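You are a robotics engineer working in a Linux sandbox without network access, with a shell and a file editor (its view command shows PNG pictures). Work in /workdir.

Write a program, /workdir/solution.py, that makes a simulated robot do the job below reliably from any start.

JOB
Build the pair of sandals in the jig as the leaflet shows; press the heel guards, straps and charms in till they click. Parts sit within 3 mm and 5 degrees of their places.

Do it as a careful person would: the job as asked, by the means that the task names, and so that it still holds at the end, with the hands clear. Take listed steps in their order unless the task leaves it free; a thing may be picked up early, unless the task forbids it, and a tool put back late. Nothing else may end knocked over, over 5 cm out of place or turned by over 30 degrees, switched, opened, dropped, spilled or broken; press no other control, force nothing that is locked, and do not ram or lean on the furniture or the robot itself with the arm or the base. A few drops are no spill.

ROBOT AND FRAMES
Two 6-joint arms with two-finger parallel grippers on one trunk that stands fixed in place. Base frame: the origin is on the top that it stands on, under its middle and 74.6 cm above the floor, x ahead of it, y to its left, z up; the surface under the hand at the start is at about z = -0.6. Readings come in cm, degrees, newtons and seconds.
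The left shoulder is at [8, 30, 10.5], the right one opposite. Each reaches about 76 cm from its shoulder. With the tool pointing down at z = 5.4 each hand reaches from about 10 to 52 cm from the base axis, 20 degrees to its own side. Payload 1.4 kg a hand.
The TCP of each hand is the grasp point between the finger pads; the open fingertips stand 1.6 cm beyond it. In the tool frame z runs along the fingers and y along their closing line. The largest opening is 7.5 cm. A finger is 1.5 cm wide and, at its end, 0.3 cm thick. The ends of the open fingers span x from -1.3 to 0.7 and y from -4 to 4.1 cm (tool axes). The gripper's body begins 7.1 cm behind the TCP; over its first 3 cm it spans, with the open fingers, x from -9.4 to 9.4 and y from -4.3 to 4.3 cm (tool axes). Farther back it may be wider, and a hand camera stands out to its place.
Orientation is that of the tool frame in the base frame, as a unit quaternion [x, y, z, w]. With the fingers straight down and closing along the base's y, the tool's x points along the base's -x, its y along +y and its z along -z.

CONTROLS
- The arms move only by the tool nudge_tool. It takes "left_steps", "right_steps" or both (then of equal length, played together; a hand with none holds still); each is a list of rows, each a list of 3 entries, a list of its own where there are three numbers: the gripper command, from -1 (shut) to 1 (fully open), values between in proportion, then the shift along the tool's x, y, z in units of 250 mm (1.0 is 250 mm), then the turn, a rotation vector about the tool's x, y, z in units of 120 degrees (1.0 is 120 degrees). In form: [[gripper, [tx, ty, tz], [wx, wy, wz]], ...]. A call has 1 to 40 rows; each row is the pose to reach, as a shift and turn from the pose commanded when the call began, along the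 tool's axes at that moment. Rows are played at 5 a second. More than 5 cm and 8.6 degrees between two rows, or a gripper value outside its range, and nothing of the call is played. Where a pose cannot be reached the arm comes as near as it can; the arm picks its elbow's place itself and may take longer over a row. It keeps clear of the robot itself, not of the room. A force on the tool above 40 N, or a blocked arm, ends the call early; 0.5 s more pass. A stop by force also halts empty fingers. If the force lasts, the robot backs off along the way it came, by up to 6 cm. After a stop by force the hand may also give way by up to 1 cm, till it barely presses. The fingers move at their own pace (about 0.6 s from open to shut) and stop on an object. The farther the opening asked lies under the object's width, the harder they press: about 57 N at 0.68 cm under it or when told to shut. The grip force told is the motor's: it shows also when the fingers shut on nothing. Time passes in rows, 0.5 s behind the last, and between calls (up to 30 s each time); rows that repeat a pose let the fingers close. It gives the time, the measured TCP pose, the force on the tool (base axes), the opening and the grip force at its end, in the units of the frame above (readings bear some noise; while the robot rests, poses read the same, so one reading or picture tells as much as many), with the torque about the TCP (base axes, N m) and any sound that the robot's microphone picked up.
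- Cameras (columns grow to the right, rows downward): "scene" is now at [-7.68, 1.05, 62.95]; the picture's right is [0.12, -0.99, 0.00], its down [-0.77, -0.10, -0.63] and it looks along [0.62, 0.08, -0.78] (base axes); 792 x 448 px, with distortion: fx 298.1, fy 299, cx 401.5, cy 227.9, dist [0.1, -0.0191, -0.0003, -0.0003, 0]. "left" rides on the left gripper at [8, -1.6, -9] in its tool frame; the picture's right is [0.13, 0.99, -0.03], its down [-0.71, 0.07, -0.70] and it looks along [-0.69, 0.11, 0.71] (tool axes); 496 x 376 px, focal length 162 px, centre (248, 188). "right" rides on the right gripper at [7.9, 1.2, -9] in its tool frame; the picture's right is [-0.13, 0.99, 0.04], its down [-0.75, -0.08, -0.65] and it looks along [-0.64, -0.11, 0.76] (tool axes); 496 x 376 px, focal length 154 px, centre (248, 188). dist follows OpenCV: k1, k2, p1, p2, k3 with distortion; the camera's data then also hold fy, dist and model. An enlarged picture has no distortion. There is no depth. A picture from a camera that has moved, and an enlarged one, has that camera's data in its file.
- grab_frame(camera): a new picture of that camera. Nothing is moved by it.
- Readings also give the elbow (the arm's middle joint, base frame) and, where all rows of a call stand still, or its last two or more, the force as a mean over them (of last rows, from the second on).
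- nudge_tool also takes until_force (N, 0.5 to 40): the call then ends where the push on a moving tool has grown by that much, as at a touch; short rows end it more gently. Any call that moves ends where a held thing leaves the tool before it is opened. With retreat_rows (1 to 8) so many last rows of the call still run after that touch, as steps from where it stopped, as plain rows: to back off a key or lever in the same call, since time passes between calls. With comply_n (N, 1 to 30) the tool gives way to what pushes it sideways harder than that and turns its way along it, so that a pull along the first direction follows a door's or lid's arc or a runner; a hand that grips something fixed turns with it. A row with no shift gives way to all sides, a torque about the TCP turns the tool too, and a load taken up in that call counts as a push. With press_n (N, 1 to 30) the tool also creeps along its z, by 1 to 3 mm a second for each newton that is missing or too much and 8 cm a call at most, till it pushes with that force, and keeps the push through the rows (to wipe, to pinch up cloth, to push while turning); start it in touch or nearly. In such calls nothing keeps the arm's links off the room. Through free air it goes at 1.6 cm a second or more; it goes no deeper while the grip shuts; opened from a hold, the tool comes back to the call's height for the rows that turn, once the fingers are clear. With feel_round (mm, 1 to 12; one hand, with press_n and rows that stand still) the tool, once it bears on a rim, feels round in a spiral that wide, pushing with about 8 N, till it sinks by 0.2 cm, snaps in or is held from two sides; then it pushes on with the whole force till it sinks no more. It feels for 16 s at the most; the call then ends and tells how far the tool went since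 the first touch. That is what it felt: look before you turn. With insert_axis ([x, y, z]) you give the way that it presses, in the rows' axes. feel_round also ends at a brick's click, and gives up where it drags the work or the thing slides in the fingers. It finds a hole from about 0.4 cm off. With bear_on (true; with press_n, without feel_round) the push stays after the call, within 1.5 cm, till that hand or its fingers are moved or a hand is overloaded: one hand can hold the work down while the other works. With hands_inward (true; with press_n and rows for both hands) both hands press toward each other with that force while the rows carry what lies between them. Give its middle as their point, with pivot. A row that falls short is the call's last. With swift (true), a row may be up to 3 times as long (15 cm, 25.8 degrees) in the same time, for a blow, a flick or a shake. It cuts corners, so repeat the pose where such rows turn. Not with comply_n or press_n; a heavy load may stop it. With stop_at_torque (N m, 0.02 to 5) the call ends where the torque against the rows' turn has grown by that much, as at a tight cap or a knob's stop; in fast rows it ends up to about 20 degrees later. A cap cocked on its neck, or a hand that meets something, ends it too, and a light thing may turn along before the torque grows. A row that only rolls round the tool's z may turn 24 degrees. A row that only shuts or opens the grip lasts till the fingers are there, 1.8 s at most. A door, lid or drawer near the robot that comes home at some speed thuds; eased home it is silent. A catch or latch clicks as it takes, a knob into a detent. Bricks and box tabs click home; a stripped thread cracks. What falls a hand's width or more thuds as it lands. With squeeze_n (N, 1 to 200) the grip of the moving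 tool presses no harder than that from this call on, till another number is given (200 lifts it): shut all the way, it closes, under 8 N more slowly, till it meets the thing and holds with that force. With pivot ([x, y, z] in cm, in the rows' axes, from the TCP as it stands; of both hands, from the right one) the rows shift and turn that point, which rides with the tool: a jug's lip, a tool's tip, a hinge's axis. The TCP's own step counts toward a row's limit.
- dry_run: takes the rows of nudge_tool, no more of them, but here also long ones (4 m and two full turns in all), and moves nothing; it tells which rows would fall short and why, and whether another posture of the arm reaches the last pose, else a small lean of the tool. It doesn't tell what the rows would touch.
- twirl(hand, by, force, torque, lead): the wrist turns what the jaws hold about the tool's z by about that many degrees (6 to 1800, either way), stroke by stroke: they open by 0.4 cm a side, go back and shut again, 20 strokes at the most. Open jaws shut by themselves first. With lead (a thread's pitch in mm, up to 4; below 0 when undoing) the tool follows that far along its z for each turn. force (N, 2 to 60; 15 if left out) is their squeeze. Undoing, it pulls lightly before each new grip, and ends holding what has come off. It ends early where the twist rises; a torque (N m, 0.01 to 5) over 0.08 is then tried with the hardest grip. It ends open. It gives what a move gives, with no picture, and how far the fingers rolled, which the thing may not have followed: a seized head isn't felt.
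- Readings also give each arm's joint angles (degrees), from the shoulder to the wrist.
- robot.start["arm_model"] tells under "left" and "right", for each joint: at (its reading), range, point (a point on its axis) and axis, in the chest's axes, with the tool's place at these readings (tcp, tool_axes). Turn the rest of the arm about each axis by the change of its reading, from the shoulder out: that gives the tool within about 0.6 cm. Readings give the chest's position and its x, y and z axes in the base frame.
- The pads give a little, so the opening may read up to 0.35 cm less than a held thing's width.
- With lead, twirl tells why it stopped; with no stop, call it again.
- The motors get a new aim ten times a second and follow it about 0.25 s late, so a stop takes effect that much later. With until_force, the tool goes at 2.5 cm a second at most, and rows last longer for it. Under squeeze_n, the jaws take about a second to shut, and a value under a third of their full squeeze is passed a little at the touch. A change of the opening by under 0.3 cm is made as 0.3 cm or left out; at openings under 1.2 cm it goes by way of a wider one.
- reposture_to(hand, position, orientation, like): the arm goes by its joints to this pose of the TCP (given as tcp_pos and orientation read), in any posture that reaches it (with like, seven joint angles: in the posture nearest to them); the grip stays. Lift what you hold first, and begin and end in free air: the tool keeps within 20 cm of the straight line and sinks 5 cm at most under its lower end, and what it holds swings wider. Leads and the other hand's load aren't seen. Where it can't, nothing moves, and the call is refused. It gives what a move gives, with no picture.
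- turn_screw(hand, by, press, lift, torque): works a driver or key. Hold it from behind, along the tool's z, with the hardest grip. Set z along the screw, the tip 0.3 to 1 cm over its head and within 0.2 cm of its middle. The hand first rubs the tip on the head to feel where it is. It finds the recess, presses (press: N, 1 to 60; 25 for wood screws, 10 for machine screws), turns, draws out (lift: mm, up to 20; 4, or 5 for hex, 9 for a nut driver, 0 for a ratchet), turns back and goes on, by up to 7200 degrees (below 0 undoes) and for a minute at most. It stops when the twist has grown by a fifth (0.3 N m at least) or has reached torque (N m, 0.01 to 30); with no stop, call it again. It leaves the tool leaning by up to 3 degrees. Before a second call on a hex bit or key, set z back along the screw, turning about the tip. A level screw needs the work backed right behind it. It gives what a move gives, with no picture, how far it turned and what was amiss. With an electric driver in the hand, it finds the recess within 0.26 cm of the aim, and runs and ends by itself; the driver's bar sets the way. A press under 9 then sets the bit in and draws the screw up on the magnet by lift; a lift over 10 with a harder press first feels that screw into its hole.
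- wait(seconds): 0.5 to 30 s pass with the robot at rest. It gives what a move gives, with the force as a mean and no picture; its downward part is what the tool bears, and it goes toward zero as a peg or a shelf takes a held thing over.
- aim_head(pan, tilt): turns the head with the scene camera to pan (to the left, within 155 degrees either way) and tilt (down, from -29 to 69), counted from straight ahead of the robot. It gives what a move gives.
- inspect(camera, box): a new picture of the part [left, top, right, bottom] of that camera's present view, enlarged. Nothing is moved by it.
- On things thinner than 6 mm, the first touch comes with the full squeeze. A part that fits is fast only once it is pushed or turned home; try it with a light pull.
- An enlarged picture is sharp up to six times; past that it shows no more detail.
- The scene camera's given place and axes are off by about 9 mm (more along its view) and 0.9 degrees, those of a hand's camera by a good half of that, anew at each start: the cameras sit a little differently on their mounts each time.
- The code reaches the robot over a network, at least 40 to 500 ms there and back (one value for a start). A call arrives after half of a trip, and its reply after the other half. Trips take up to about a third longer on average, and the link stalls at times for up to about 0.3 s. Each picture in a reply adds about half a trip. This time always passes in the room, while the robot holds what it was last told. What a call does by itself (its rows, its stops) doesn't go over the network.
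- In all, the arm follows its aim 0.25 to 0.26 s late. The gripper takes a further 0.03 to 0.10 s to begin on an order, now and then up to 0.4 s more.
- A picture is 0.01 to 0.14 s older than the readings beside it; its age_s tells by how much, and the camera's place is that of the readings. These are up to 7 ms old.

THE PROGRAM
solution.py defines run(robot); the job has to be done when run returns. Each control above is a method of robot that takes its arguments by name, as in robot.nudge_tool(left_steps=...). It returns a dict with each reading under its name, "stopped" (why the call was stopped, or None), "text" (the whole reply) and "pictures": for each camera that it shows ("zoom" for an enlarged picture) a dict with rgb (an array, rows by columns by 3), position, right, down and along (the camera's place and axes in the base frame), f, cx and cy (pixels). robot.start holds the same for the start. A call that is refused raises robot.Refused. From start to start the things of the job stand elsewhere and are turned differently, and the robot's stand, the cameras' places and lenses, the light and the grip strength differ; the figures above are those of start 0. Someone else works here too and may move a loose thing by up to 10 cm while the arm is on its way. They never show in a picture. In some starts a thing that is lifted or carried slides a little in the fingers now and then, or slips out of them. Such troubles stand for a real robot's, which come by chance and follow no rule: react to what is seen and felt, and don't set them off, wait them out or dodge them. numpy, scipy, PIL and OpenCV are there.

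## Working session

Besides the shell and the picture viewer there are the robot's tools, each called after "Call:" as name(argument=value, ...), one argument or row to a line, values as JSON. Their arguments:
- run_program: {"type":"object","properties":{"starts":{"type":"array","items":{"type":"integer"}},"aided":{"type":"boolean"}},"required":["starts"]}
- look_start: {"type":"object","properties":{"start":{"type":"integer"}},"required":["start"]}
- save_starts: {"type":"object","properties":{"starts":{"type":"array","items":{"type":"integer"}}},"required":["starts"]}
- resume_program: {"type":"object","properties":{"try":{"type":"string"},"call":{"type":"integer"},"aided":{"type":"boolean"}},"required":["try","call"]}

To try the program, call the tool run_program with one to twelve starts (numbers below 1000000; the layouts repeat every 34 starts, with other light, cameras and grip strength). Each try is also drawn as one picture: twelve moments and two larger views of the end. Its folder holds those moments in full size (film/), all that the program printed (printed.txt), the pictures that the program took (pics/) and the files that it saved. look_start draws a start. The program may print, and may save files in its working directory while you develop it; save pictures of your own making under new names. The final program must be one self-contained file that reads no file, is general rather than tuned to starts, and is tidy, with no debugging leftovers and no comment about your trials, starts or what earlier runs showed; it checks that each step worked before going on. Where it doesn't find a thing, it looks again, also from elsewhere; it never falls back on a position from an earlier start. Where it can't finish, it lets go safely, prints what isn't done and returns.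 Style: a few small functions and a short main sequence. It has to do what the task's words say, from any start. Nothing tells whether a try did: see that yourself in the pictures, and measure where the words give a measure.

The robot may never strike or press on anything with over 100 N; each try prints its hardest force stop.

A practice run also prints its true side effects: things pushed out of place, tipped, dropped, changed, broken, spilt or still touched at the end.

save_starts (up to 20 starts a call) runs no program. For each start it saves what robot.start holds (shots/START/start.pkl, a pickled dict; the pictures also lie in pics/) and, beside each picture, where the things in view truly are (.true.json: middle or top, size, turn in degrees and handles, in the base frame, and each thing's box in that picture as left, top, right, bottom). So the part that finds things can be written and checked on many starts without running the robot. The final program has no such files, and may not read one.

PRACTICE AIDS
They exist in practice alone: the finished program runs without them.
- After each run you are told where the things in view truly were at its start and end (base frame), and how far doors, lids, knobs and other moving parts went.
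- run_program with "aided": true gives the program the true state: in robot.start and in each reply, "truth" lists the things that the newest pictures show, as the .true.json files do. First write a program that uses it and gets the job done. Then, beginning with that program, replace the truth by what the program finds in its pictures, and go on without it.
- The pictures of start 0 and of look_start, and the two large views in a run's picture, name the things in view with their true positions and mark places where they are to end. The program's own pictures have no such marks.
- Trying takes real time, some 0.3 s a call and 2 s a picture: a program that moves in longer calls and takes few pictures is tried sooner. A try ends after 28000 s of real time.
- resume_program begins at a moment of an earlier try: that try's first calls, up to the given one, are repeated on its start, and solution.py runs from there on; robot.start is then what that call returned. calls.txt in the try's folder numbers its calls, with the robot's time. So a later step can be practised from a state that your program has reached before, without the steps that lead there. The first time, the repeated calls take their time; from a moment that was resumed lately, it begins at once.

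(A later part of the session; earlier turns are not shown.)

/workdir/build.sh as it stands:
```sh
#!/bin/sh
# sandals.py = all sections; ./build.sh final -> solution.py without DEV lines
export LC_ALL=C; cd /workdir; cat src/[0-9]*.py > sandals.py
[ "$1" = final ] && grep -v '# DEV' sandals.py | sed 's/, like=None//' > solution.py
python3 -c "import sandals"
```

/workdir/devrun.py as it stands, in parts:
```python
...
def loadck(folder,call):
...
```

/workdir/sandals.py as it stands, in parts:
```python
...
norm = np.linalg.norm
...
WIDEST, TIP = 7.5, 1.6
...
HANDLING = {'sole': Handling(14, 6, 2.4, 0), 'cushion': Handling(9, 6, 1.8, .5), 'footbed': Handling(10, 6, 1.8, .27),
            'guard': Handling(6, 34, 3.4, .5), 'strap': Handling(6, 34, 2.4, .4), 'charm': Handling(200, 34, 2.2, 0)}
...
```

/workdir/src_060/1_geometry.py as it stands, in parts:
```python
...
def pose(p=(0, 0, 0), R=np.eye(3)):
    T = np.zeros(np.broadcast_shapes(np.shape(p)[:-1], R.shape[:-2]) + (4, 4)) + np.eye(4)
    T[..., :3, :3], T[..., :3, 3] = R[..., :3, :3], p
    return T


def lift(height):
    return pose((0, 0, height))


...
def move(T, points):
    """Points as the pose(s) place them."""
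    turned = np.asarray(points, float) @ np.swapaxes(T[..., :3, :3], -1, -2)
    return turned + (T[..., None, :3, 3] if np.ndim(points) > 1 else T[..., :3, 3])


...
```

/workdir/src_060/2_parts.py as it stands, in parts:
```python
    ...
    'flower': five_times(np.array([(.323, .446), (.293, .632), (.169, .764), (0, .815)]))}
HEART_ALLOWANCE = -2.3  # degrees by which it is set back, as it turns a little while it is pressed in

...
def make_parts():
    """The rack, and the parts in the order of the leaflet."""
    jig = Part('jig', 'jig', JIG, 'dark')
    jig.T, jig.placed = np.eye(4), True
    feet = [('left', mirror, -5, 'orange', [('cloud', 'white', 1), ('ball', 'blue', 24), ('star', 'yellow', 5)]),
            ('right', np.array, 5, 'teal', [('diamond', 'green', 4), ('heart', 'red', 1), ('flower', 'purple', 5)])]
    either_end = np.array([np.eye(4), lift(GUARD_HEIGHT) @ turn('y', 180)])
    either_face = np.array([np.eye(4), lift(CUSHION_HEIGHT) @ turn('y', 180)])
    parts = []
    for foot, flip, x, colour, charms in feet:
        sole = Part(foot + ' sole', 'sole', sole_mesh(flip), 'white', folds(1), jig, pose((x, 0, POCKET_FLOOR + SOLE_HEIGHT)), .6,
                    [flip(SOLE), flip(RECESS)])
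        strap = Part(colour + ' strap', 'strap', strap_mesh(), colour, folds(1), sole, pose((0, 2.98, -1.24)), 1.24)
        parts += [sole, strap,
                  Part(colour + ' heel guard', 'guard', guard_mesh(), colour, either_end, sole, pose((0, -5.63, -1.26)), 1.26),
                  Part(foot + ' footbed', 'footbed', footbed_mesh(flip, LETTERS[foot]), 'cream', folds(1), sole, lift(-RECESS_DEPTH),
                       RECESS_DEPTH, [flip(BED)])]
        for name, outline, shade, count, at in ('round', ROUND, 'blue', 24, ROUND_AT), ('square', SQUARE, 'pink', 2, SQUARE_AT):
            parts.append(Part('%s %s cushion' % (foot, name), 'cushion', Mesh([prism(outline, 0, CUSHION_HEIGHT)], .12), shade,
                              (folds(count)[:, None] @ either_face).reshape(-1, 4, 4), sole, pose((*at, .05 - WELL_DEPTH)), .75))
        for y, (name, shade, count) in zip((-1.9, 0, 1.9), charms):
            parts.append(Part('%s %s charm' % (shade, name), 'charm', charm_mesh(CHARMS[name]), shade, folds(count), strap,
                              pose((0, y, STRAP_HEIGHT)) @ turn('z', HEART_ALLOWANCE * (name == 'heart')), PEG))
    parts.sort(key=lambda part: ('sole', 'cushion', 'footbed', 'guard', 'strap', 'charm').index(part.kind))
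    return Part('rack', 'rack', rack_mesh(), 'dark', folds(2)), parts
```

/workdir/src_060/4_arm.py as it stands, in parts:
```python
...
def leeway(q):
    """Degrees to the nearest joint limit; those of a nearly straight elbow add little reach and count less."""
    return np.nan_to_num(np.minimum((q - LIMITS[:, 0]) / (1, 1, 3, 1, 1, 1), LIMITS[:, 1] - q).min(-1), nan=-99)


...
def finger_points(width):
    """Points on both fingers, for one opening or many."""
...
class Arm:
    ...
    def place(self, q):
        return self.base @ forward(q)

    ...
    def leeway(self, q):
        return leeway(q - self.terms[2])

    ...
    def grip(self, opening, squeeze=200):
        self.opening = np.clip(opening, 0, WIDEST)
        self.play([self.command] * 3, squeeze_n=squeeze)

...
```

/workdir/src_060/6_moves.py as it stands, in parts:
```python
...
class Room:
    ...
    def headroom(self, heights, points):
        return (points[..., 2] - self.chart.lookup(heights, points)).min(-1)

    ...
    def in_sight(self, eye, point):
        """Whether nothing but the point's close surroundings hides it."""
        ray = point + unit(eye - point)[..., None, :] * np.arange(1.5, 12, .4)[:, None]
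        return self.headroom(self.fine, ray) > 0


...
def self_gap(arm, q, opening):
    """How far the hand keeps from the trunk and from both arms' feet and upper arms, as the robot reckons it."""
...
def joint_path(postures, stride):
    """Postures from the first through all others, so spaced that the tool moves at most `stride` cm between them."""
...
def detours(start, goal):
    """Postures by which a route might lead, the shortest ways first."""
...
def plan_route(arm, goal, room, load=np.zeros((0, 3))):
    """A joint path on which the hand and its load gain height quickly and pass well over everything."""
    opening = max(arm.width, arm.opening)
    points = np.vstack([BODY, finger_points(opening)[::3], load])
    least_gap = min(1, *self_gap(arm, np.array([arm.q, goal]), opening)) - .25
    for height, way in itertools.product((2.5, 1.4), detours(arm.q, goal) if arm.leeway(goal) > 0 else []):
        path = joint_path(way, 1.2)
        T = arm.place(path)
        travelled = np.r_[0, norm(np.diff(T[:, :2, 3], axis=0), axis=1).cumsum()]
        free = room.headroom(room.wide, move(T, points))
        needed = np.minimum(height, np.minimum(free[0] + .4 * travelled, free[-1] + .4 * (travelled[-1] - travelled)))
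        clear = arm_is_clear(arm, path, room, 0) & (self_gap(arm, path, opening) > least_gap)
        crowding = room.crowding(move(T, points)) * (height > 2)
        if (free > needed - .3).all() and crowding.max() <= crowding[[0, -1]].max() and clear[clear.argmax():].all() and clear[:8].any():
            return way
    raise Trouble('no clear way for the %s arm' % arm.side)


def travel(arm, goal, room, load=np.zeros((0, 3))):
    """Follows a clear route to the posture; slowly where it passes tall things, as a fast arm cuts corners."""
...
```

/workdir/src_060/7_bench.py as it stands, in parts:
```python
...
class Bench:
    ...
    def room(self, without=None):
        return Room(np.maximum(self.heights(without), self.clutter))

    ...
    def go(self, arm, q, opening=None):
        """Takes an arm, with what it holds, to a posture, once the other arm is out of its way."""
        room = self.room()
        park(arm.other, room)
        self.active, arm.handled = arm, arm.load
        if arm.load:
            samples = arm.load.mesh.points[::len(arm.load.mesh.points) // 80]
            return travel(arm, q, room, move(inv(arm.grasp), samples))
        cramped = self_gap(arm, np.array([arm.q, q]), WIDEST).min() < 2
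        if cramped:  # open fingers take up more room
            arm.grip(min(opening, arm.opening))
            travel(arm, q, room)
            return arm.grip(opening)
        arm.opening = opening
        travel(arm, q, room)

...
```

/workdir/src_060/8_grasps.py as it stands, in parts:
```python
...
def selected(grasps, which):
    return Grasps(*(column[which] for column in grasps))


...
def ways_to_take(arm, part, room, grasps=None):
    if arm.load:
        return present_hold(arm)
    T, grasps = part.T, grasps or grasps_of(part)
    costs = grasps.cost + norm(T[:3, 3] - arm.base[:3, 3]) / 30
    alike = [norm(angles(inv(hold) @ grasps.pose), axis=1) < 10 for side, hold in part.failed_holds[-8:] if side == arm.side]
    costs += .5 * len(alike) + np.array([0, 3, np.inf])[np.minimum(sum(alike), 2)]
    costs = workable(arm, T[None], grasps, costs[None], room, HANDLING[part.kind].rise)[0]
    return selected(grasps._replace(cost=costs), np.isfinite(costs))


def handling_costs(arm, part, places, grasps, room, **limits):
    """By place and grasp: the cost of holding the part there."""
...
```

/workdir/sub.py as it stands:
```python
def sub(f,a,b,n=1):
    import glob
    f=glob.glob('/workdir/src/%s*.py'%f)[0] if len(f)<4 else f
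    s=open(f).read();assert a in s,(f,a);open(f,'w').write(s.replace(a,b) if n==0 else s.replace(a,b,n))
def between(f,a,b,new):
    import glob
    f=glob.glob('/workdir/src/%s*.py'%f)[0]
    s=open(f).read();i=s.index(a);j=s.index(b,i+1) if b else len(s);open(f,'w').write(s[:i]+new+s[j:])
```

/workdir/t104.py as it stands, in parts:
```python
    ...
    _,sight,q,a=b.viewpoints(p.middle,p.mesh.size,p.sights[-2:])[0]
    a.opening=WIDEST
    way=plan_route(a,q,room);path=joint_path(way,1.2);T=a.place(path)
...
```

```bash
cd /workdir; python3 - <<'E'
from sub import *
sub('2_',"HEART_ALLOWANCE = -2.3  # degrees by which it is set back, as it turns a little while it is pressed in",
"ALLOWANCES = {'heart': -1.2, 'cloud': 1.1}  # degrees; these turn a little in the fingers while they are pressed in")
sub('2_',"HEART_ALLOWANCE * (name == 'heart')","ALLOWANCES.get(name, 0)")
sub('6_',"""    for height, way in itertools.product((2.5, 1.4), detours(arm.q, goal) if arm.leeway(goal) > 0 else []):
        path = joint_path(way, 1.2)
        T = arm.place(path)
        travelled = np.r_[0, norm(np.diff(T[:, :2, 3], axis=0), axis=1).cumsum()]
        free = room.headroom(room.wide, move(T, points))
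        needed = np.minimum(height, np.minimum(free[0] + .4 * travelled, free[-1] + .4 * (travelled[-1] - travelled)))
""","""    ways = list(detours(arm.q, goal)) if arm.leeway(goal) > 0 else []
    for (height, slope), way in itertools.product(((2.5, 1.2), (2.5, .4), (1.4, .4)), ways):
        path = joint_path(way, 1.2)
        T = arm.place(path)
        climb = slope * np.r_[0, norm(np.diff(T[:, :2, 3], axis=0), axis=1).cumsum()]
        free = room.headroom(room.wide, move(T, points))
        needed = np.minimum(height, np.minimum(free[0] + climb, free[-1] + climb[-1] - climb))
""")
sub('7_',"""        cramped = self_gap(arm, np.array([arm.q, q]), WIDEST).min() < 2
        if cramped:  # open fingers take up more room
            arm.grip(min(opening, arm.opening))
            travel(arm, q, room)""","""        low = opening > arm.opening and room.headroom(room.wide, move(arm.tool, finger_points(opening))) < 1
        if low or self_gap(arm, np.array([arm.q, q]), WIDEST).min() < 2:  # open fingers take up more room
            if opening < arm.opening:
                arm.grip(opening)
            travel(arm, q, room)""")
sub('8_',"""    return selected(grasps._replace(cost=costs), np.isfinite(costs))


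def handling""","""    grasps = selected(grasps._replace(cost=costs), np.isfinite(costs))
    eyes = (lift(HANDLING[part.kind].rise) @ T @ grasps.pose @ arm.mount)[:, :3, 3]
    return grasps._replace(cost=grasps.cost + 8 * ~room.in_sight(eyes, part.middle))


def handling""")
E
./build.sh; export OPENBLAS_NUM_THREADS=1; sed -i 's/a.opening=WIDEST/a.opening=a.width/' t104.py; python3 t104.py 2>&1 | grep "narrow\|left\| z "; cat > t106.py <<'E'
import sys,pickle
A=sys.argv[1:];sys.argv=sys.argv[:1]
from t81 import *
import devrun
np.set_printoptions(precision=2,suppress=True,linewidth=200)
b=devrun.loadck('060_start404',424);p=b.parts[14];room=b.room(p);print(p.middle)
for a in b.arms:
    g=ways_to_take(a,p,room)
    eyes=(lift(2.2)@p.T@g.pose@a.mount)[:,:3,3]
    print(len(g.pose),room.in_sight(eyes,p.middle).sum(), np.sort(g.cost)[:3])
E
python3 t106.py 2>&1 | grep -v Warn
```

```text
left 4
 narrow [1.24 2.5  3.6  4.7  5.95 5.72 5.63 5.55 5.46 5.4 ]
 z [4.7  5.79 6.89 7.99 9.09 9.02 8.96 8.9  8.84 8.79]  y [17.3  17.4  17.48 17.54 17.57 17.45 17.33 17.21 17.1  17.  ]
left 4
 narrow [0.81 2.   3.25 4.38 5.48 5.38 5.16 5.07 4.94 4.66]
 z [4.14 5.23 6.32 7.41 8.5  8.45 8.39 8.34 8.29 8.24]  y [17.16 17.27 17.37 17.44 17.48 17.33 17.18 17.03 16.89 16.76]
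left 4
 narrow [0.61 1.76 2.86 4.35 5.45 5.04 5.01 4.99 4.97 4.95]
 z [4.16 5.25 6.35 7.44 8.54 8.53 8.51 8.5  8.49 8.47]  y [17.36 17.48 17.57 17.64 17.68 17.57 17.45 17.35 17.24 17.14]
left 4
 narrow [2.16 2.94 4.27 5.55 6.66 6.55 6.39 6.28 6.17 6.04]
 z [5.13 6.23 7.33 8.43 9.53 9.43 9.32 9.22 9.11 9.01]  y [17.5  17.59 17.66 17.71 17.73 17.61 17.48 17.35 17.22 17.09]
left 4
 narrow [0.69 1.92 3.5  4.59 5.7  5.63 5.58 5.54 5.01 4.98]
 z [4.52 5.61 6.71 7.81 8.91 8.83 8.76 8.7  8.63 8.57]  y [17.3  17.4  17.49 17.55 17.58 17.47 17.36 17.26 17.15 17.06]
[ 3.15 17.99  0.8 ]
47 4 [6.31 7.07 7.47]
0 0 []
```

```bash
cd /workdir; cat build.sh; cat src/1_geometry.py; cat src/1z_dev.py | head -40; sed -n 1,54p src/2_parts.py; sed -n 90,175p src/2_parts.py
```

```text
#!/bin/sh
# sandals.py = all sections; ./build.sh final -> solution.py without DEV lines
export LC_ALL=C; cd /workdir; cat src/[0-9]*.py > sandals.py
[ "$1" = final ] && grep -v '# DEV' sandals.py | sed 's/, like=None//' > solution.py
python3 -c "import sandals"
"""Builds the pair of sandals in the jig.

All poses are 4 x 4 matrices (cm, degrees) in the jig's frame: the origin is on the table under the
jig's middle, x points to the right foot, y to the toes and z up. Parts are found by matching
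their outlines in the pictures, and both arms are calibrated by looking at the jig.
"""
import contextlib
import copy
import itertools
import re
from collections import Counter, namedtuple

import cv2
import numpy as np
from scipy import fft, ndimage
from scipy.interpolate import CubicSpline
from scipy.optimize import least_squares
from scipy.spatial import ConvexHull
from scipy.spatial.transform import Rotation

cv2.setNumThreads(1)
RANDOM = np.random.default_rng(0)
norm = np.linalg.norm


class Trouble(Exception):
    """A step that did not work out."""


MISHAPS = Trouble, ValueError, LookupError, TypeError, cv2.error


# ------------------------------------------------------------------ poses

def turn(axis, angle):
    """Turn(s) about 'x', 'y' or 'z'."""
    angle = np.radians(angle)
    i, j = {'x': (1, 2), 'y': (2, 0), 'z': (0, 1)}[axis]
    T = np.zeros(np.shape(angle) + (4, 4)) + np.eye(4)
    T[..., i, i] = T[..., j, j] = np.cos(angle)
    T[..., j, i] = np.sin(angle)
    T[..., i, j] = -T[..., j, i]
    return T


def pose(p=(0, 0, 0), R=np.eye(3)):
    T = np.zeros(np.broadcast_shapes(np.shape(p)[:-1], R.shape[:-2]) + (4, 4)) + np.eye(4)
    T[..., :3, :3], T[..., :3, 3] = R[..., :3, :3], p
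    return T


def lift(height):
    return pose((0, 0, height))


def spin(vector):
    return Rotation.from_rotvec(vector, degrees=True).as_matrix()


def angles(T):
    return Rotation.from_matrix(T[..., :3, :3]).as_rotvec(degrees=True)


def inv(T):
    R = np.swapaxes(T[..., :3, :3], -1, -2)
    return pose(-(R @ T[..., :3, 3:])[..., 0], R)


def move(T, points):
    """Points as the pose(s) place them."""
    turned = np.asarray(points, float) @ np.swapaxes(T[..., :3, :3], -1, -2)
    return turned + (T[..., None, :3, 3] if np.ndim(points) > 1 else T[..., :3, 3])


def gap(A, B):
    """Shift and turn, along the world's axes, that lead from A to B."""
    return np.concatenate([B[..., :3, 3] - A[..., :3, 3], angles(B @ inv(A))], -1)


def nudged(T, step):
    return pose(T[:3, 3] + step[:3], spin(step[3:]) @ T[:3, :3])


def unit(v):
    return v / (norm(v, axis=-1, keepdims=True) + 1e-12)


def tilt(T):
    return np.degrees(np.arccos(np.clip(T[..., 2, 2], -1, 1)))


def righted(down):
    """The least turn that makes this direction point down."""
    axis = np.cross(down, (0, 0, -1.)) + (1e-9, 0, 0)
    return pose(R=spin(unit(axis) * np.degrees(np.arccos(np.clip(-down[2], -1, 1)))))


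def heading(T):
    return np.degrees(np.arctan2(T[1, 0] - T[0, 1], T[0, 0] + T[1, 1]))


# ------------------------------------------------------------------ outlines and solids

def arc(radius, first, last, count, centre=(0, 0)):
    a = np.radians(np.linspace(first, last, count))
    return np.c_[np.cos(a), np.sin(a)] * radius + centre


def circle(radius, count=20, centre=(0, 0)):
    return arc(radius, 0, 360, count + 1, centre)[:-1]


def rounded(width, length, radius, count=4):
    corners = np.array([(1, 1), (-1, 1), (-1, -1), (1, -1)]) * (width / 2 - radius, length / 2 - radius)
    return np.vstack([arc(radius, 90 * k, 90 * k + 90, count, c) for k, c in enumerate(corners)])


def smooth(outline, count):
    closed = np.vstack([outline, outline[:1]])
    spline = CubicSpline(np.arange(len(closed)), closed, bc_type='periodic')
    return spline(np.arange(count) * len(outline) / count)


def grow(outline, by):
    along = unit(np.roll(outline, -1, 0) - outline)
    both = along + np.roll(along, 1, 0)
    return outline + both[:, ::-1] * (1, -1) * 2 * by / (both * both).sum(1, keepdims=True)


def mirror(outline):
    return np.asarray(outline)[::-1] * (-1, 1)


def ring(outline, z):
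    return np.c_[outline, np.full(len(outline), float(z))]


def skin(*rings):
    """Triangles that join these rings."""
    a = np.array(rings, float)
    b = np.roll(a, -1, 1)
    tri = np.concatenate([np.stack(c, 2).reshape(-1, 3, 3) for c in ((a[:-1], b[:-1], b[1:]), (a[:-1], b[1:], a[1:]))])
    return tri[norm(np.cross(tri[:, 1] - tri[:, 0], tri[:, 2] - tri[:, 0]), axis=1) > 1e-9]


def loft(*rings):
    """Triangles of the closed solid through these rings."""
    first, last = (np.zeros_like(r) + np.mean(r, 0) for r in (rings[0], rings[-1]))
    tri = skin(first, *rings, last)
    return tri if np.linalg.det(tri).sum() > 0 else tri[:, ::-1]


def prism(outline, bottom, top):
    return loft(ring(outline, bottom), ring(outline, top))


def cavity(outline, bottom, top):
    return skin(ring(grow(outline, .01), top), ring(outline, top), ring(outline, bottom), ring(grow(outline, -.01), bottom))


class Mesh:
    """A shape's triangles, with samples along its edges: place, direction and the two faces' normals."""

    def __init__(self, solids, step, shown=None, floors=(), like=None):
        self.tri, self.step, self.floors = np.concatenate(solids), step, floors
        normals = unit(np.cross(self.tri[:, 1] - self.tri[:, 0], self.tri[:, 2] - self.tri[:, 0]))
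        a, b = self.tri.reshape(-1, 3), np.roll(self.tri, -1, 1).reshape(-1, 3)
        index = {(tuple(p), tuple(q)): i for i, (p, q) in enumerate(zip(a.round(5), b.round(5)))}
        pairs = np.array([(i, index[q, p]) for (p, q), i in index.items() if index.get((q, p), -1) > i])
        pairs = pairs[(normals[pairs[:, 0] // 3] * normals[pairs[:, 1] // 3]).sum(1) < .9999]
        self.pair = pairs = like.pair if like else pairs  # DEV
        start, span = a[pairs[:, 0]], (b - a)[pairs[:, 0]]
        counts = np.maximum(1, np.round(norm(span, axis=1) / step)).astype(int)
        self.count = counts = like.count if like else counts  # DEV
        i = np.repeat(np.arange(len(pairs)), counts)
        self.points = start[i] + span[i] * np.concatenate([(np.arange(n) + .5) / n for n in counts])[:, None]
        self.along, self.face1, self.face2 = unit(span)[i], normals[pairs[i, 0] // 3], normals[pairs[i, 1] // 3]
        self.weight = np.minimum(1, (norm(span, axis=1) / counts)[i] / step) * (shown(self.points) if shown else 1)
        self.sharp = (self.face1 * self.face2).sum(1) < .72
        self.convex = (np.cross(self.face1, self.face2) * self.along).sum(1) > 0
        corners = np.unique(a.round(4), axis=0)
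        self.hull = corners[ConvexHull(corners).vertices]
        self.middle = (corners.min(0) + corners.max(0)) / 2
        self.centre_of_mass = np.average(self.tri.sum(1) / 4, 0, np.linalg.det(self.tri))
        self.size = 2 * norm(corners - self.middle, axis=1).max()

    def squashed(self, grasp, share):
        """The shape as it looks when the fingers press it to this share of its width."""
        mesh, axis = copy.copy(self), grasp[:3, 1]
        mesh.points, mesh.tri = (p + (share - 1) * ((p - grasp[:3, 3]) @ axis)[..., None] * axis for p in (self.points, self.tri))
        return mesh
NOTE, LAST, COUNT = [''], [None, None], [0, 0, 0.]  # DEV
def log(*a):  # DEV
    np.set_printoptions(precision=2, suppress=True, linewidth=250)  # DEV
    with open('log.txt', 'a') as f: print('%d %.0fs' % (COUNT[1], COUNT[2]), *[round(float(x), 2) if isinstance(x, (float, np.floating)) else x for x in a], file=f)  # DEV
def snap(view, thing, T, blockers=None, squash=None):  # DEV
    import pickle, os  # DEV
    os.makedirs('snaps', exist_ok=True); COUNT[0] += 1; v = copy.copy(view); v.blurs = {}; v.rgb = cv2.imencode('.png', view.rgb)[1]  # DEV
    pickle.dump(dict(view=v, name=thing.name, guess=thing.T, squash=squash, T=T, blockers=None if blockers is None else blockers.astype('f'), tool=LAST[1].tool, width=LAST[1].width, truth=LAST[0].get('truth')), open('snaps/%04d.pkl' % COUNT[1], 'wb'))  # DEV
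def snap_plan(bench, view):  # DEV
    import pickle  # DEV
    im = np.ascontiguousarray(np.clip(from_above(view, PLAN, .6)[0] / view.white * 170, 0, 255).astype('uint8')[..., ::-1]); u = Room.chart.lookup(bench.clutter, PLAN.points())  # DEV
    im[u > 0] = im[u > 0] * .6 + np.where(u[u > 0, None] > 8, (0, 60, 100), (100, 0, 100))  # DEV
    for p in bench.things(): cv2.polylines(im, [PLAN.cells(p.outline).round().astype('int32')], 1, (255, 255, 0))  # DEV
    cv2.imwrite('plan%04d.png' % COUNT[1], im[::-1]); v = copy.copy(view); v.blurs = {}; v.rgb = cv2.imencode('.jpg', view.rgb, [1, 97])[1]  # DEV
    pickle.dump(dict(view=v, q=[a.q for a in bench.arms], stand=bench.stand, T={p.name: p.T for p in bench.things()}), open('plan%04d.pkl' % COUNT[1], 'wb'))  # DEV


# ------------------------------------------------------------------ the jig and the parts (right foot)

JIG_TOP, POCKET_FLOOR, SOLE_HEIGHT = .98, .37, 2.09
POCKET = smooth(np.array([
    (-.2, -8.65), (1.45, -8.4), (2.75, -7.12), (3.12, -5.05), (3.35, -2.03), (3.58, .98), (3.6, 4.01), (3.01, 6.46),
    (1.53, 8.13), (-.4, 8.58), (-2.18, 7.96), (-3.24, 6.32), (-3.55, 3.97), (-3.48, 1.01), (-3.26, -1.99),
    (-3.06, -5), (-2.75, -6.99), (-1.76, -8.24)]), 54)
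SOLE, HEEL, ROUND_AT, SQUARE_AT = grow(POCKET, -.11), (0, -5.65), (0, -5.42), (0, 3.18)
RECESS_DEPTH, WELL_DEPTH = .5, 1.29
TOE = np.array([(2.53, 6.1), (2.13, 6.81), (1.53, 7.43), (.815, 7.84), (-.1, 8.02), (-1.05, 7.9), (-1.88, 7.48), (-2.53, 6.63)])
STRAP_SLOT = np.array([(2.53, 1.33), (2.93, 1.33), (2.93, 5.43), (2.53, 5.43)])
GUARD_SLOT = np.vstack([arc(2.52, 186.7, 353.3, 11, HEEL), arc(2.15, 352.2, 187.8, 11, HEEL)])
FLANK = np.vstack([GUARD_SLOT[11], (2.53, -1.45), STRAP_SLOT])
RECESS = np.vstack([FLANK, TOE, mirror(FLANK), GUARD_SLOT[:11]])
BED = grow(np.vstack([FLANK[1], TOE, FLANK[1] * (-1, 1), GUARD_SLOT[:10:-1]]), -.075)
LETTERS = {'left': [(-.36, -6.15), (.4, -6.15), (.4, -5.86), (0, -5.86), (0, -4.22), (-.36, -4.22)],
           'right': [(-.45, -6.15), (-.1, -6.15), (-.1, -5.3), (.1, -5.3), (.1, -6.15), (.47, -6.15), (.47, -4.4), (.3, -4.22), (-.45, -4.22)]}
PLATE, BOLTS = rounded(21, 21, .5), np.array([(-11.65, 0, 0), (11.65, 0, 0)])
POCKETS = POCKET + (5, 0), mirror(POCKET + (5, 0))
JIG = Mesh([prism(PLATE, POCKET_FLOOR, JIG_TOP), prism(PLATE, 0, POCKET_FLOOR - .001),
            *(cavity(o, POCKET_FLOOR, JIG_TOP) for o in POCKETS)], .5, lambda p: abs(p[:, 2] - POCKET_FLOOR + .001) > 1e-4)
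BED_HEIGHT, CUSHION_HEIGHT, GUARD_HEIGHT, STRAP_HEIGHT, RACK_HEIGHT, HEAD, PEG, PEG_WIDTH = .85, .7, 3.56, 4.56, 1.29, .8, .6, .48
ROUND, SQUARE = circle(1.484, 24), rounded(3.37, 2.97, .78)
RACK_HOLES = [(3.6 * k - 9, 0) for k in range(6)]


def sole_mesh(flip):
    def shown(points):
        on_floor = [cv2.pointPolygonTest(flip(BED).astype('f'), point[:2], True) > -.2 for point in points]
        return (abs(points[:, 2] + WELL_DEPTH + .001) > 1e-4) & (on_floor | (abs(points[:, 2] + RECESS_DEPTH) > 1e-4))
    wells = [cavity(o, -WELL_DEPTH, -RECESS_DEPTH) for o in (circle(1.555, 20, ROUND_AT), rounded(3.49, 3.12, .86) + SQUARE_AT)]
    slots = [cavity(grow(o, -.002), -WELL_DEPTH - .001, -RECESS_DEPTH) for o in (STRAP_SLOT, mirror(STRAP_SLOT), GUARD_SLOT)]
    layers = [prism(flip(SOLE), -WELL_DEPTH, 0), prism(flip(SOLE), -SOLE_HEIGHT, -WELL_DEPTH - .001)]
    return Mesh([*layers, cavity(flip(RECESS), -RECESS_DEPTH, 0), *wells, *slots], .25, shown, [ring(flip(RECESS), -RECESS_DEPTH)])


def footbed_mesh(flip, letter):
    return Mesh([prism(flip(BED), 0, BED_HEIGHT), cavity(np.array(letter), BED_HEIGHT - .005, BED_HEIGHT)], .25)


def guard_mesh():
    section = np.array([(2.215, GUARD_HEIGHT), (2.485, GUARD_HEIGHT), (2.485, 0), (2.215, 0)])
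    return Mesh([loft(*[np.c_[np.outer(section[:, 0], way), section[:, 1]] for way in arc(1, 190.2, 349.8, 13)])], .15)


def strap_mesh():
    ways = np.vstack([(1, 0), arc(1, 0, 90, 7)])
    half = np.vstack([(2.92, 1.24), ways[1:] * (2, 1.96) + (.92, STRAP_HEIGHT - 1.96)])
    outer = np.vstack([half, mirror(half)])
    inner = outer - .36 * np.vstack([ways, mirror(ways)])
    band = loft(*[np.array([(o[0], -2.8, o[1]), (o[0], 2.8, o[1]), (i[0], 2.8, i[1]), (i[0], -2.8, i[1])]) for o, i in zip(outer, inner)])
    tabs = [prism(rounded(.33, 3.98, .01, 2) + (x, .4), 0, 1.241) for x in (-2.735, 2.735)]

def stable_rests(mesh, symmetry):
    """Directions, in a shape's own frame, that may point down while it lies at rest."""
    planes = ConvexHull(mesh.hull).equations
    normals, depths = planes[:, :3], -planes @ (*mesh.centre_of_mass, 1)
    feet = mesh.centre_of_mass + normals * depths[:, None]
    stable = ((feet @ normals.T + planes[:, 3]).max(1) < .02) & (depths < 2.2 * depths.min() + .1)
    rests = []
    for normal in normals[stable][np.argsort(depths[stable])]:
        if all((symmetry[:, :3, :3] @ normal @ rest).max() < .9 for rest in rests):
            rests.append(normal)
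    return rests


def steadiness(mesh, rest):
    """By how many degrees a shape can be tipped before it falls off this rest."""
    points = move(righted(rest), mesh.hull - mesh.centre_of_mass)
    foot = points[points[:, 2] < points[:, 2].min() + .003 * mesh.size]
    return np.degrees(np.arctan2((foot[:, :2] @ circle(1).T).max(0).min(), -foot[0, 2]))


def orientations(rests, symmetry, step):
    """Turns that lay a shape on each of these rests at all headings, leaving out look-alikes."""
    turns = []
    for rest in rests:
        alike = (symmetry[:, :3, :3] @ rest @ rest > .999).sum()
        turns += list(turn('z', np.arange(0, 360 / alike, step)) @ righted(rest))
    return np.array(turns)


def folds(count):
    return turn('z', np.arange(count) * 360 / count)


class Part:
    """A thing on the table. Its place is `seat` in the frame of its `host`, which it enters by `entry` cm."""

    def __init__(self, name, kind, mesh, colour, symmetry=folds(1), host=None, seat=None, entry=0., outlines=None):
        self.name, self.kind, self.mesh, self.colour, self.symmetry = name, kind, mesh, colour, symmetry
        self.host, self.seat, self.entry, self.outlines = host, seat, entry, outlines
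        self.rests = stable_rests(mesh, symmetry) if kind in ('guard', 'strap', 'charm') else [np.array([0, 0, -1.])]
        self.rests += [np.array([0, -1., 0])] * (kind == 'rack')
        self.T, self.presses, self.misses = None, 0, 0
        self.last_places, self.wrong_places, self.hints, self.searches, self.sights = [], [], [], [], []
        self.failed_holds, self.made_way = [], []
        self.placed = self.clicked = self.confirmed = self.seen_closely = self.carried = self.turned_over = False

    @property
    def middle(self):
        return move(self.T, self.mesh.middle)

    @property
    def seats(self):
        """Its place as it may be turned there, all looking alike."""
        return self.host.T @ self.seat @ self.symmetry

    @property
    def outline(self):
        """The ground that it covers."""
        return cv2.convexHull(move(self.T, self.mesh.hull)[:, :2].astype('f'))[:, 0]

    def distance_to(self, points):
        """From the ground that it covers to the nearest of the points; below 0 for one inside."""
        outline = self.outline
        return -max(cv2.pointPolygonTest(outline, (float(p[0]), float(p[1])), True) for p in points)

    def may_be_at(self, point):
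        """False where it was looked for in vain, and for a white part at the jig's bolts, which look much like it."""
        return all(norm((point - at)[:2]) > 1.5 for at in self.wrong_places + list(BOLTS) * (self.colour == 'white' and not self.carried))

    def follow_hint(self, least):
        """Supposes that it lies where something looked most like it."""
        score, spot = max((hint for hint in self.hints if self.may_be_at(hint[1])), key=lambda hint: hint[0], default=(0, None))
        if score > least and self.mesh.size < 5:
            self.T = self.poses_at(spot + (0, 0, .6), 360)[0]

    def lose(self):
        (self.last_places if self.confirmed else self.wrong_places).append(self.middle * (1, 1, 0))
        self.last_places = self.last_places or self.wrong_places[:1]
        self.T, self.wrong_places, self.confirmed, self.seen_closely = None, self.wrong_places * (not self.confirmed), False, False

    def look_alike(self, T, like):
        """Of the poses that look the same as T, the one that is turned least from `like`."""
        return T @ self.symmetry[norm(angles(inv(like) @ T @ self.symmetry), axis=1).argmin()]

    def poses_at(self, point, step, rests=None):
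```

```bash
cd /workdir; cat src/3_vision.py; sed -n 1,99p src/5_survey.py
```

```text
# ------------------------------------------------------------------ fitting shapes to pictures

def camera_pose(picture):
    u, _, v = np.linalg.svd(np.array([picture['right'], picture['down'], picture['along']], float).T)
    return pose(picture['position'], u @ v)


class View:
    """A picture with the pose of its camera, and how light grey looks to that camera."""

    def __init__(self, picture, T, white=np.full(3, 150.)):
        self.rgb, self.T, self.white, self.blurs = picture['rgb'], T, white, {}
        self.focal = np.array([picture['f'], picture.get('fy') or picture['f']])
        self.centre = np.array([picture['cx'], picture['cy']]) - .5
        self.lens = np.zeros(2) if picture.get('dist') is None else picture['dist'][:2]
        self.size = np.array(self.rgb.shape[1::-1])

    def pixels(self, seen):
        """Pixels of points that are given in the camera's frame."""
        ray = seen[..., :2] / np.maximum(seen[..., 2:], 1e-3)
        if any(self.lens):
            r2 = np.minimum((ray * ray).sum(-1, keepdims=True), 3)
            ray = ray * (1 + self.lens[0] * r2 + self.lens[1] * r2 * r2)
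        return ray * self.focal + self.centre

    def project(self, points):
        return self.pixels(move(inv(self.T), points))

    def shows(self, pixels, border=0):
        return ((pixels >= border) & (pixels <= self.size - 1 - border)).all(-1)

    def cropped(self, point, size):
        left, top, right, bottom = zoom_box(self, point, size, 20)
        part = copy.copy(self)
        part.rgb, part.centre, part.blurs = self.rgb[top:bottom, left:right], self.centre - (left, top), {}
        part.size = np.array(part.rgb.shape[1::-1])
        return part

    def blurred(self, scale):
        if scale not in self.blurs:
            self.blurs[scale] = cv2.GaussianBlur(self.rgb.astype('f'), (0, 0), .7 * scale)
        return self.blurs[scale]


def zoom_box(view, point, size, least):
    """The pixels that hold the ball of this size around the point."""
    seen = move(inv(view.T), point)
    half = np.maximum(least, view.focal[0] * size / 2 * np.hypot(seen[:2], seen[2]) / max(seen[2], 3) ** 2)
    half = np.minimum(half, view.size / 2)
    middle = np.clip(view.project(point), half, view.size - half)
    return np.r_[middle - half, middle + half].round().astype(int).tolist()


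def hidden(points, triangles):
    """Which points lie behind the back faces among the triangles, seen from the origin."""
    volume = np.linalg.det(triangles)
    triangles, volume = triangles[volume > 1e-9], volume[volume > 1e-9].astype('f')
    a, b, c = (points.astype('f') @ np.cross(triangles[:, i - 1], triangles[:, i]).T.astype('f') for i in range(3))
    nearer = (1 - .04 / norm(points, axis=1)).astype('f')[:, None]
    return ((a >= 0) & (b >= 0) & (c >= 0) & ((a + b + c) * nearer > volume)).any(1)


Edges = namedtuple('Edges', 'index pixels normals outline weight')


def edges(mesh, T, view, blockers=None):
    """The edge samples in sight; on the outline, their normals point outward."""
    C = inv(view.T) @ T
    sight = unit(inv(C)[:3, 3] - mesh.points)
    front1, front2 = (mesh.face1 * sight).sum(1), (mesh.face2 * sight).sum(1)
    outline = (front1 * front2 < 0) & mesh.convex
    crease = mesh.sharp & (front1 > .05) & (front2 > .05)
    seen = move(C, mesh.points)
    pixels = view.pixels(seen)
    i = np.flatnonzero((outline | crease) & (mesh.weight > 0) & (seen[:, 2] > 2) & view.shows(pixels, 3))
    triangles = move(C, mesh.tri)
    if blockers is not None:
        triangles = np.r_[triangles, move(inv(view.T), blockers)]
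    i = i[~hidden(seen[i], triangles)]
    along = view.pixels(seen[i] + .01 * mesh.along[i] @ C[:3, :3].T) - pixels[i]
    length = np.minimum(1, 100 * norm(along, axis=1) * seen[i, 2] / view.focal[0])
    normals = unit(along)[:, ::-1] * (-1, 1) * np.where(front1[i] > 0, 1, -1)[:, None]
    return Edges(i, pixels[i], normals, outline[i], length * mesh.weight[i])


def scan(view, found, scale):
    """Offsets (pixels) and strengths of the picture's edges across each sample."""
    steps = np.arange(-9, 10) * scale
    across, along = found.normals[:, None, None], found.normals[:, None, None, ::-1] * (1, -1)
    grid = found.pixels[:, None, None] + across * steps[:, None, None] + along * scale * np.linspace([-3], [3], 5)
    colours = cv2.remap(view.blurred(scale), grid.astype('f').reshape(len(grid), -1, 2), None, cv2.INTER_LINEAR,
                        borderMode=cv2.BORDER_REPLICATE).reshape(len(grid), -1, 5, 3).mean(2)
    change = colours[:, 2:] - colours[:, :-2]
    contrast = np.sqrt((change.mean(2) ** 2 + 3 * change.var(2)) / (colours[:, 1:-1].mean(2) + 15))
    a, b, c = contrast[:, :-2], contrast[:, 1:-1], contrast[:, 2:]
    peak = (b > a) & (b >= c)
    offsets = steps[2:-2] + scale * peak * (c - a) / np.maximum(2 * (2 * b - a - c), 1e-6)
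    return offsets, peak * b * b / (b * b + .08 + .3 / scale ** 2)


def match_edges(mesh, T, view, found, offsets, strengths, width):
    """For each sample: how its pixel follows the pose, the miss to its likeliest edge, and that edge's worth."""
    points = move(T, mesh.points[found.index])
    seen = move(inv(view.T), points)
    pixels, normals = view.pixels(seen), found.normals
    misses = offsets - ((pixels - found.pixels) * normals).sum(1)[:, None]
    worths = strengths * np.exp(-.5 * (misses / width) ** 2)
    best = np.arange(len(points)), worths.argmax(1)
    slope = np.c_[normals * view.focal, -(normals * (pixels - view.centre)).sum(1)] / seen[:, 2:] @ view.T[:3, :3].T
    slopes = np.c_[slope, np.radians(np.cross(points - T[:3, 3], slope))]
    return np.c_[slopes, misses[best], worths[best], found.weight]


def fit(mesh, guess, views, spread, blockers=None, scales=(4, 2, 1, 1), axes=np.eye(3), start=None):
    """The pose near the guess at which the shape's edges lie on those in the views, and the share that do."""
    T = guess if start is None else start
    prior = np.kron(np.eye(2), axes.T) / np.array(spread)[:, None]
    prior = prior.T @ prior
    for scale in scales:
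        scans = [(view, edges(mesh, T, view, blockers)) for view in views]
        scans = [(view, found, *scan(view, found, scale)) for view, found in scans if len(found.index) > 5]
        if not scans:
            return T, 0.
        for width in scale * np.array([3, 2.2, 1.6, 1.2, .9, .7]):
            rows = np.vstack([match_edges(mesh, T, *s, width) for s in scans])
            slopes, (miss, worth, weight) = rows[:, :6], rows[:, 6:].T
            trusted = slopes.T * weight * worth / (worth + .15) / (4 * width * width)
            T = nudged(T, np.linalg.solve(prior + trusted @ slopes, trusted @ miss - prior @ gap(guess, T)))
    return T, weight @ worth / weight.sum()


def support(mesh, T, view, blockers, scale):
    """The length of a shape's edges that the view shows, less some of that which it should show but does not."""
    found = edges(mesh, T, view, blockers)
    if not len(found.index):
        return 0.
    *_, worth, weight = match_edges(mesh, T, view, found, *scan(view, found, scale), 1.2 * scale).T
    return mesh.step * weight @ (worth - .4)


def edge_field(image):
    """Each pixel's edge strength (0 to 1) and the doubled angle of its gradient, as a complex number."""
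    image = image.astype('f')
    grey = image.mean(2, keepdims=True)
    image = grey + 1.7 * (image - grey)
    slope = (cv2.Sobel(image, -1, 1, 0) + 1j * cv2.Sobel(image, -1, 0, 1)) / 4
    field = (slope * slope).mean(2) / (grey[..., 0] + 15)
    return field / (abs(field) + 1)


# Hue (degrees), its tolerance and the range of saturation, after white balance
COLOURS = {'blue': (-153, 20, .3, 9), 'pink': (-15, 16, .25, .8), 'cream': (53, 14, .27, .62), 'orange': (32, 13, .5, 9),
           'teal': (178, 18, .3, 9), 'yellow': (53, 12, .58, 9), 'green': (105, 28, .3, 9), 'red': (4, 19, .5, 9),
           'purple': (-88, 25, .22, 9), 'white': (0, 999, -1, .09), 'dark': (0, 999, -1, .25)}


def chroma(balanced):
    """Colour as a complex number: its angle is the hue, its length the saturation."""
    red, green, blue = np.moveaxis(np.log(balanced + .03), -1, 0)
    return red - (green + blue) / 2 + .866j * (green - blue)


def tint(balanced, colour):
    """How much each pixel looks like this colour, from 0 to 1."""
    hue, tolerance, least, most = COLOURS[colour]
    c = chroma(balanced)
    off = np.degrees(np.angle(c * np.exp(-1j * np.radians(hue)).astype('F')))
    inside = np.minimum(abs(c) - least, most - abs(c)) / .1 + .5
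    level = balanced.max(-1)
    bright = {'white': level - .45, 'dark': np.minimum(.62 - level, 9 * level)}.get(colour, level - .08) / .15
    return (np.exp(-(off / tolerance) ** 4) * inside.clip(0, 1) * bright.clip(0, 1)).astype('f')


def evidence(image, white, colour, border):
    """Maps of how well an outline (16 directions) or a crease (8) would lie on each pixel."""
    image = cv2.GaussianBlur(image.astype('f'), (0, 0), .6)
    field, shade = edge_field(image), tint(image / white.astype('f'), colour)
    ways = np.exp(2j * np.pi * np.arange(16) / 16).astype('F')
    creases = [abs(field) * ((field / (abs(field) + 1e-6) / way ** 2).real.clip(0, 1)) ** 2 for way in ways[:8]]
    outlines = []
    for k, way in enumerate(ways):
        inside, outside = (ndimage.shift(shade, (step * way.imag, step * way.real), order=1) for step in (1.8, -1.8))
        outlines.append(creases[k % 8] + np.maximum(inside * (1 - outside), .6 * (colour == 'white') * creases[k % 8]) - .6)
    maps = [cv2.GaussianBlur(m.astype('f'), (0, 0), .8) for m in outlines + [.6 * (c - .2) for c in creases]]
    return np.pad(maps, ((0, 0), (border, border), (border, border)))


def search(mesh, poses, view, reach, colour, blockers=None, detail=50):
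    """Slides each pose across the view, by up to `reach` cm, to where it matches best: scores and poses."""
    depth = move(inv(view.T), move(poses[0], mesh.middle))[2]
    scale = min(1., detail * depth / (mesh.size * view.focal[0]))
    per_cm = scale * view.focal[0] / depth
    r = int(reach * per_cm) + 1
    small = cv2.resize(view.rgb, None, fx=scale, fy=scale, interpolation=cv2.INTER_AREA)
    windows = np.lib.stride_tricks.sliding_window_view(evidence(small, view.white, colour, r + 1), (2 * r + 1,) * 2, (1, 2))
    scores, slid = [], []
    for T in poses:
        found = edges(mesh, T, view, blockers)
        x, y = ((found.pixels + .5) * scale + .5).round().astype(int).T
        way = np.round(np.arctan2(*found.normals.T[::-1]) * 8 / np.pi).astype(int)
        rays = np.c_[(found.pixels + 2 * found.normals / scale - view.centre) / view.focal, np.ones(len(x))]
        rim = found.outline & ~hidden(999 * rays, move(inv(view.T) @ T, mesh.tri))
        total = np.tensordot(found.weight.astype('f'), windows[np.where(rim, way % 16, 16 + way % 8), y, x], 1)
        dy, dx = np.unravel_index(total.argmax(), total.shape)
        scores.append(total.max() * mesh.step / (3 * mesh.size))
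        slid.append(pose(view.T[:3, :2] @ (dx - r, dy - r) / per_cm) @ T)
    return np.array(scores), np.array(slid)


def shows_colour(part, T, view):
    """Whether the view shows the part's colour where the part would be."""
    inside = move(T, .7 * part.mesh.tri.mean(1) + .3 * part.mesh.centre_of_mass)
    x, y = view.project(inside).round().clip(0, view.size - 1).astype(int).T
    colours = view.rgb[y, x] / view.white
    return np.median(abs(chroma(colours))) < .35 if part.colour == 'white' else tint(colours, part.colour).mean() > .15


def best_pose(part, poses, view, reach, spread, tries=4, blockers=None):
    """The best fit among the poses that match best when slid across the view: its score, pose and share of edges."""
    scores, slid = search(part.mesh, poses, view, reach, part.colour, blockers)
    pixel = part.mesh.size * view.focal[0] / norm(slid[0, :3, 3] - view.T[:3, 3]) / 50
    scales = np.maximum(1, np.array([1.5, 1, .6, .3]) * pixel)
    fits = [fit(part.mesh, slid[i], [view], spread, blockers, scales) for i in np.argsort(-scores)[:tries]]
    fitted = np.array([T for T, _ in fits])
    scores = (search(part.mesh, fitted, view, 0, part.colour, blockers)[0] + [share for _, share in fits]) / 2
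    scores *= [part.kind != 'charm' or shows_colour(part, T, view) for T in fitted]
    return scores.max(), *fits[scores.argmax()]


# ------------------------------------------------------------------ maps of the table

TABLE = np.array([(-60, -43), (60, 37)])  # its corners; walls stand at its left and far edges


class Chart:
    """A regular grid over part of the table; rows run along y."""

    def __init__(self, low, high, step):
        self.low, self.step = np.asarray(low, float), step
        self.shape = tuple(np.round((np.asarray(high) - low) / step).astype(int)[::-1] + 1)

    def cells(self, points):
        return (np.asarray(points)[..., :2] - self.low) / self.step

    def points(self, height=0.):
        y, x = np.indices(self.shape, 'f')
        return np.dstack([x * self.step + self.low[0], y * self.step + self.low[1], np.full_like(x, height)])

    def lookup(self, image, points):
        x, y = np.moveaxis(np.nan_to_num(self.cells(points)).round().astype(int), -1, 0)
        return image[y.clip(0, self.shape[0] - 1), x.clip(0, self.shape[1] - 1)]

    def paint(self, image, outline, value):
        cv2.fillPoly(image, [np.round(self.cells(outline) * 16).astype('int32')], float(value), shift=4)


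def stitch(tiles, focal=1200):
    """One large picture from enlarged ones that share their camera."""
    corners = np.array([(np.array([(0, 0), t['rgb'].shape[1::-1]]) - (t['cx'], t['cy'])) * focal / t['f'] for t in tiles])
    low = corners.min((0, 1))
    size = (corners.max((0, 1)) - low).astype(int).tolist()
    rgb = np.zeros((*size[::-1], 3), 'uint8')
    for tile, (first, _) in zip(tiles, corners):
        zoom = focal / tile['f']
        cv2.warpAffine(tile['rgb'], np.c_[zoom * np.eye(2), first - low + (zoom - 1) / 2], size, rgb, borderMode=cv2.BORDER_TRANSPARENT)
    return dict(tiles[0], rgb=rgb, f=focal, cx=-low[0], cy=-low[1])


def from_above(view, chart, height):
    """What the view shows on the level plane at this height, and where it shows anything."""
    pixels = view.project(chart.points(height)).astype('f')
    image = cv2.remap(view.rgb, pixels, None, cv2.INTER_LINEAR)
    return image.astype('f'), view.shows(pixels) & image.any(-1)


def match_outlines(view, chart, height, outlines, turns):
    """For each cell: how well level outlines at this height, centred there, lie on edges, and at which turn."""
    image, shown = from_above(view, chart, height)
    field = edge_field(cv2.GaussianBlur(image, (0, 0), .6)) * ndimage.binary_erosion(shown, iterations=3)
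    shape = [fft.next_fast_len(n + int(16 / chart.step)) for n in chart.shape]
    spectrum = fft.fft2(ndimage.gaussian_filter(field, .8).astype('F'), shape)
    corners = [o @ (1, 1j) for o in outlines]
    sides = [(a, b - a, int(abs(b - a) / chart.step * 2) + 1) for c in corners for a, b in zip(c, np.roll(c, -1))]
    samples = np.concatenate([a + span * (np.arange(n) + .5) / n for a, span, n in sides]) / chart.step
    normals = np.concatenate([np.full(n, -span ** 2 / abs(span) / n) for _, span, n in sides])
    best, best_turn = np.full(chart.shape, -1, 'f'), np.zeros(chart.shape, 'f')
    for angle in turns:
        way, template = np.exp(1j * np.radians(angle)), np.zeros(shape, 'F')
        at = samples * way
        np.add.at(template, (at.imag.round().astype(int), at.real.round().astype(int)), normals * way ** 2 / abs(normals).sum())
        score = fft.ifft2(spectrum * fft.fft2(template).conj()).real[:chart.shape[0], :chart.shape[1]]
        best_turn[score > best] = angle
        best = np.maximum(best, score)
    return best, best_turn


def peaks(chart, height, score, turns, count, apart):
    """The best matches that lie this far apart, as (score, pose)."""
    score, found = score.copy(), []
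    for _ in range(count):
        y, x = np.unravel_index(score.argmax(), score.shape)
        found.append((score[y, x], pose((*(chart.low + chart.step * np.array([x, y])), height)) @ turn('z', turns[y, x])))
        cv2.circle(score, (int(x), int(y)), int(apart / chart.step), -1, -1)
    return found


def find_jig(view):
    """The jig's pose in the frame that the view's camera is given in."""
    chart = Chart((10, -50), (66, 50), .35)
    fits = match_outlines(view, chart, .5, [PLATE, *POCKETS], np.arange(-150, -29, 3))
    score, T = peaks(chart, .5 - JIG_TOP, *fits, 1, 1)[0]
    return T, score


PLAN = Chart(*TABLE, .16)


def silhouette(view, points, height=.6):
    """Mask, on the plan of the table at this height, of what these points' hull hides in the view."""
    eye = view.T[:3, 3]
    flat = eye + (points - eye) * (eye[2] - height) / np.maximum(eye[2] - points[:, 2:], 1)
    mask = np.zeros(PLAN.shape, 'uint8')
    PLAN.paint(mask, cv2.convexHull(flat[:, :2].astype('f'))[:, 0], 1)
    return cv2.dilate(mask, np.ones((5, 5), 'uint8')) > 0
```

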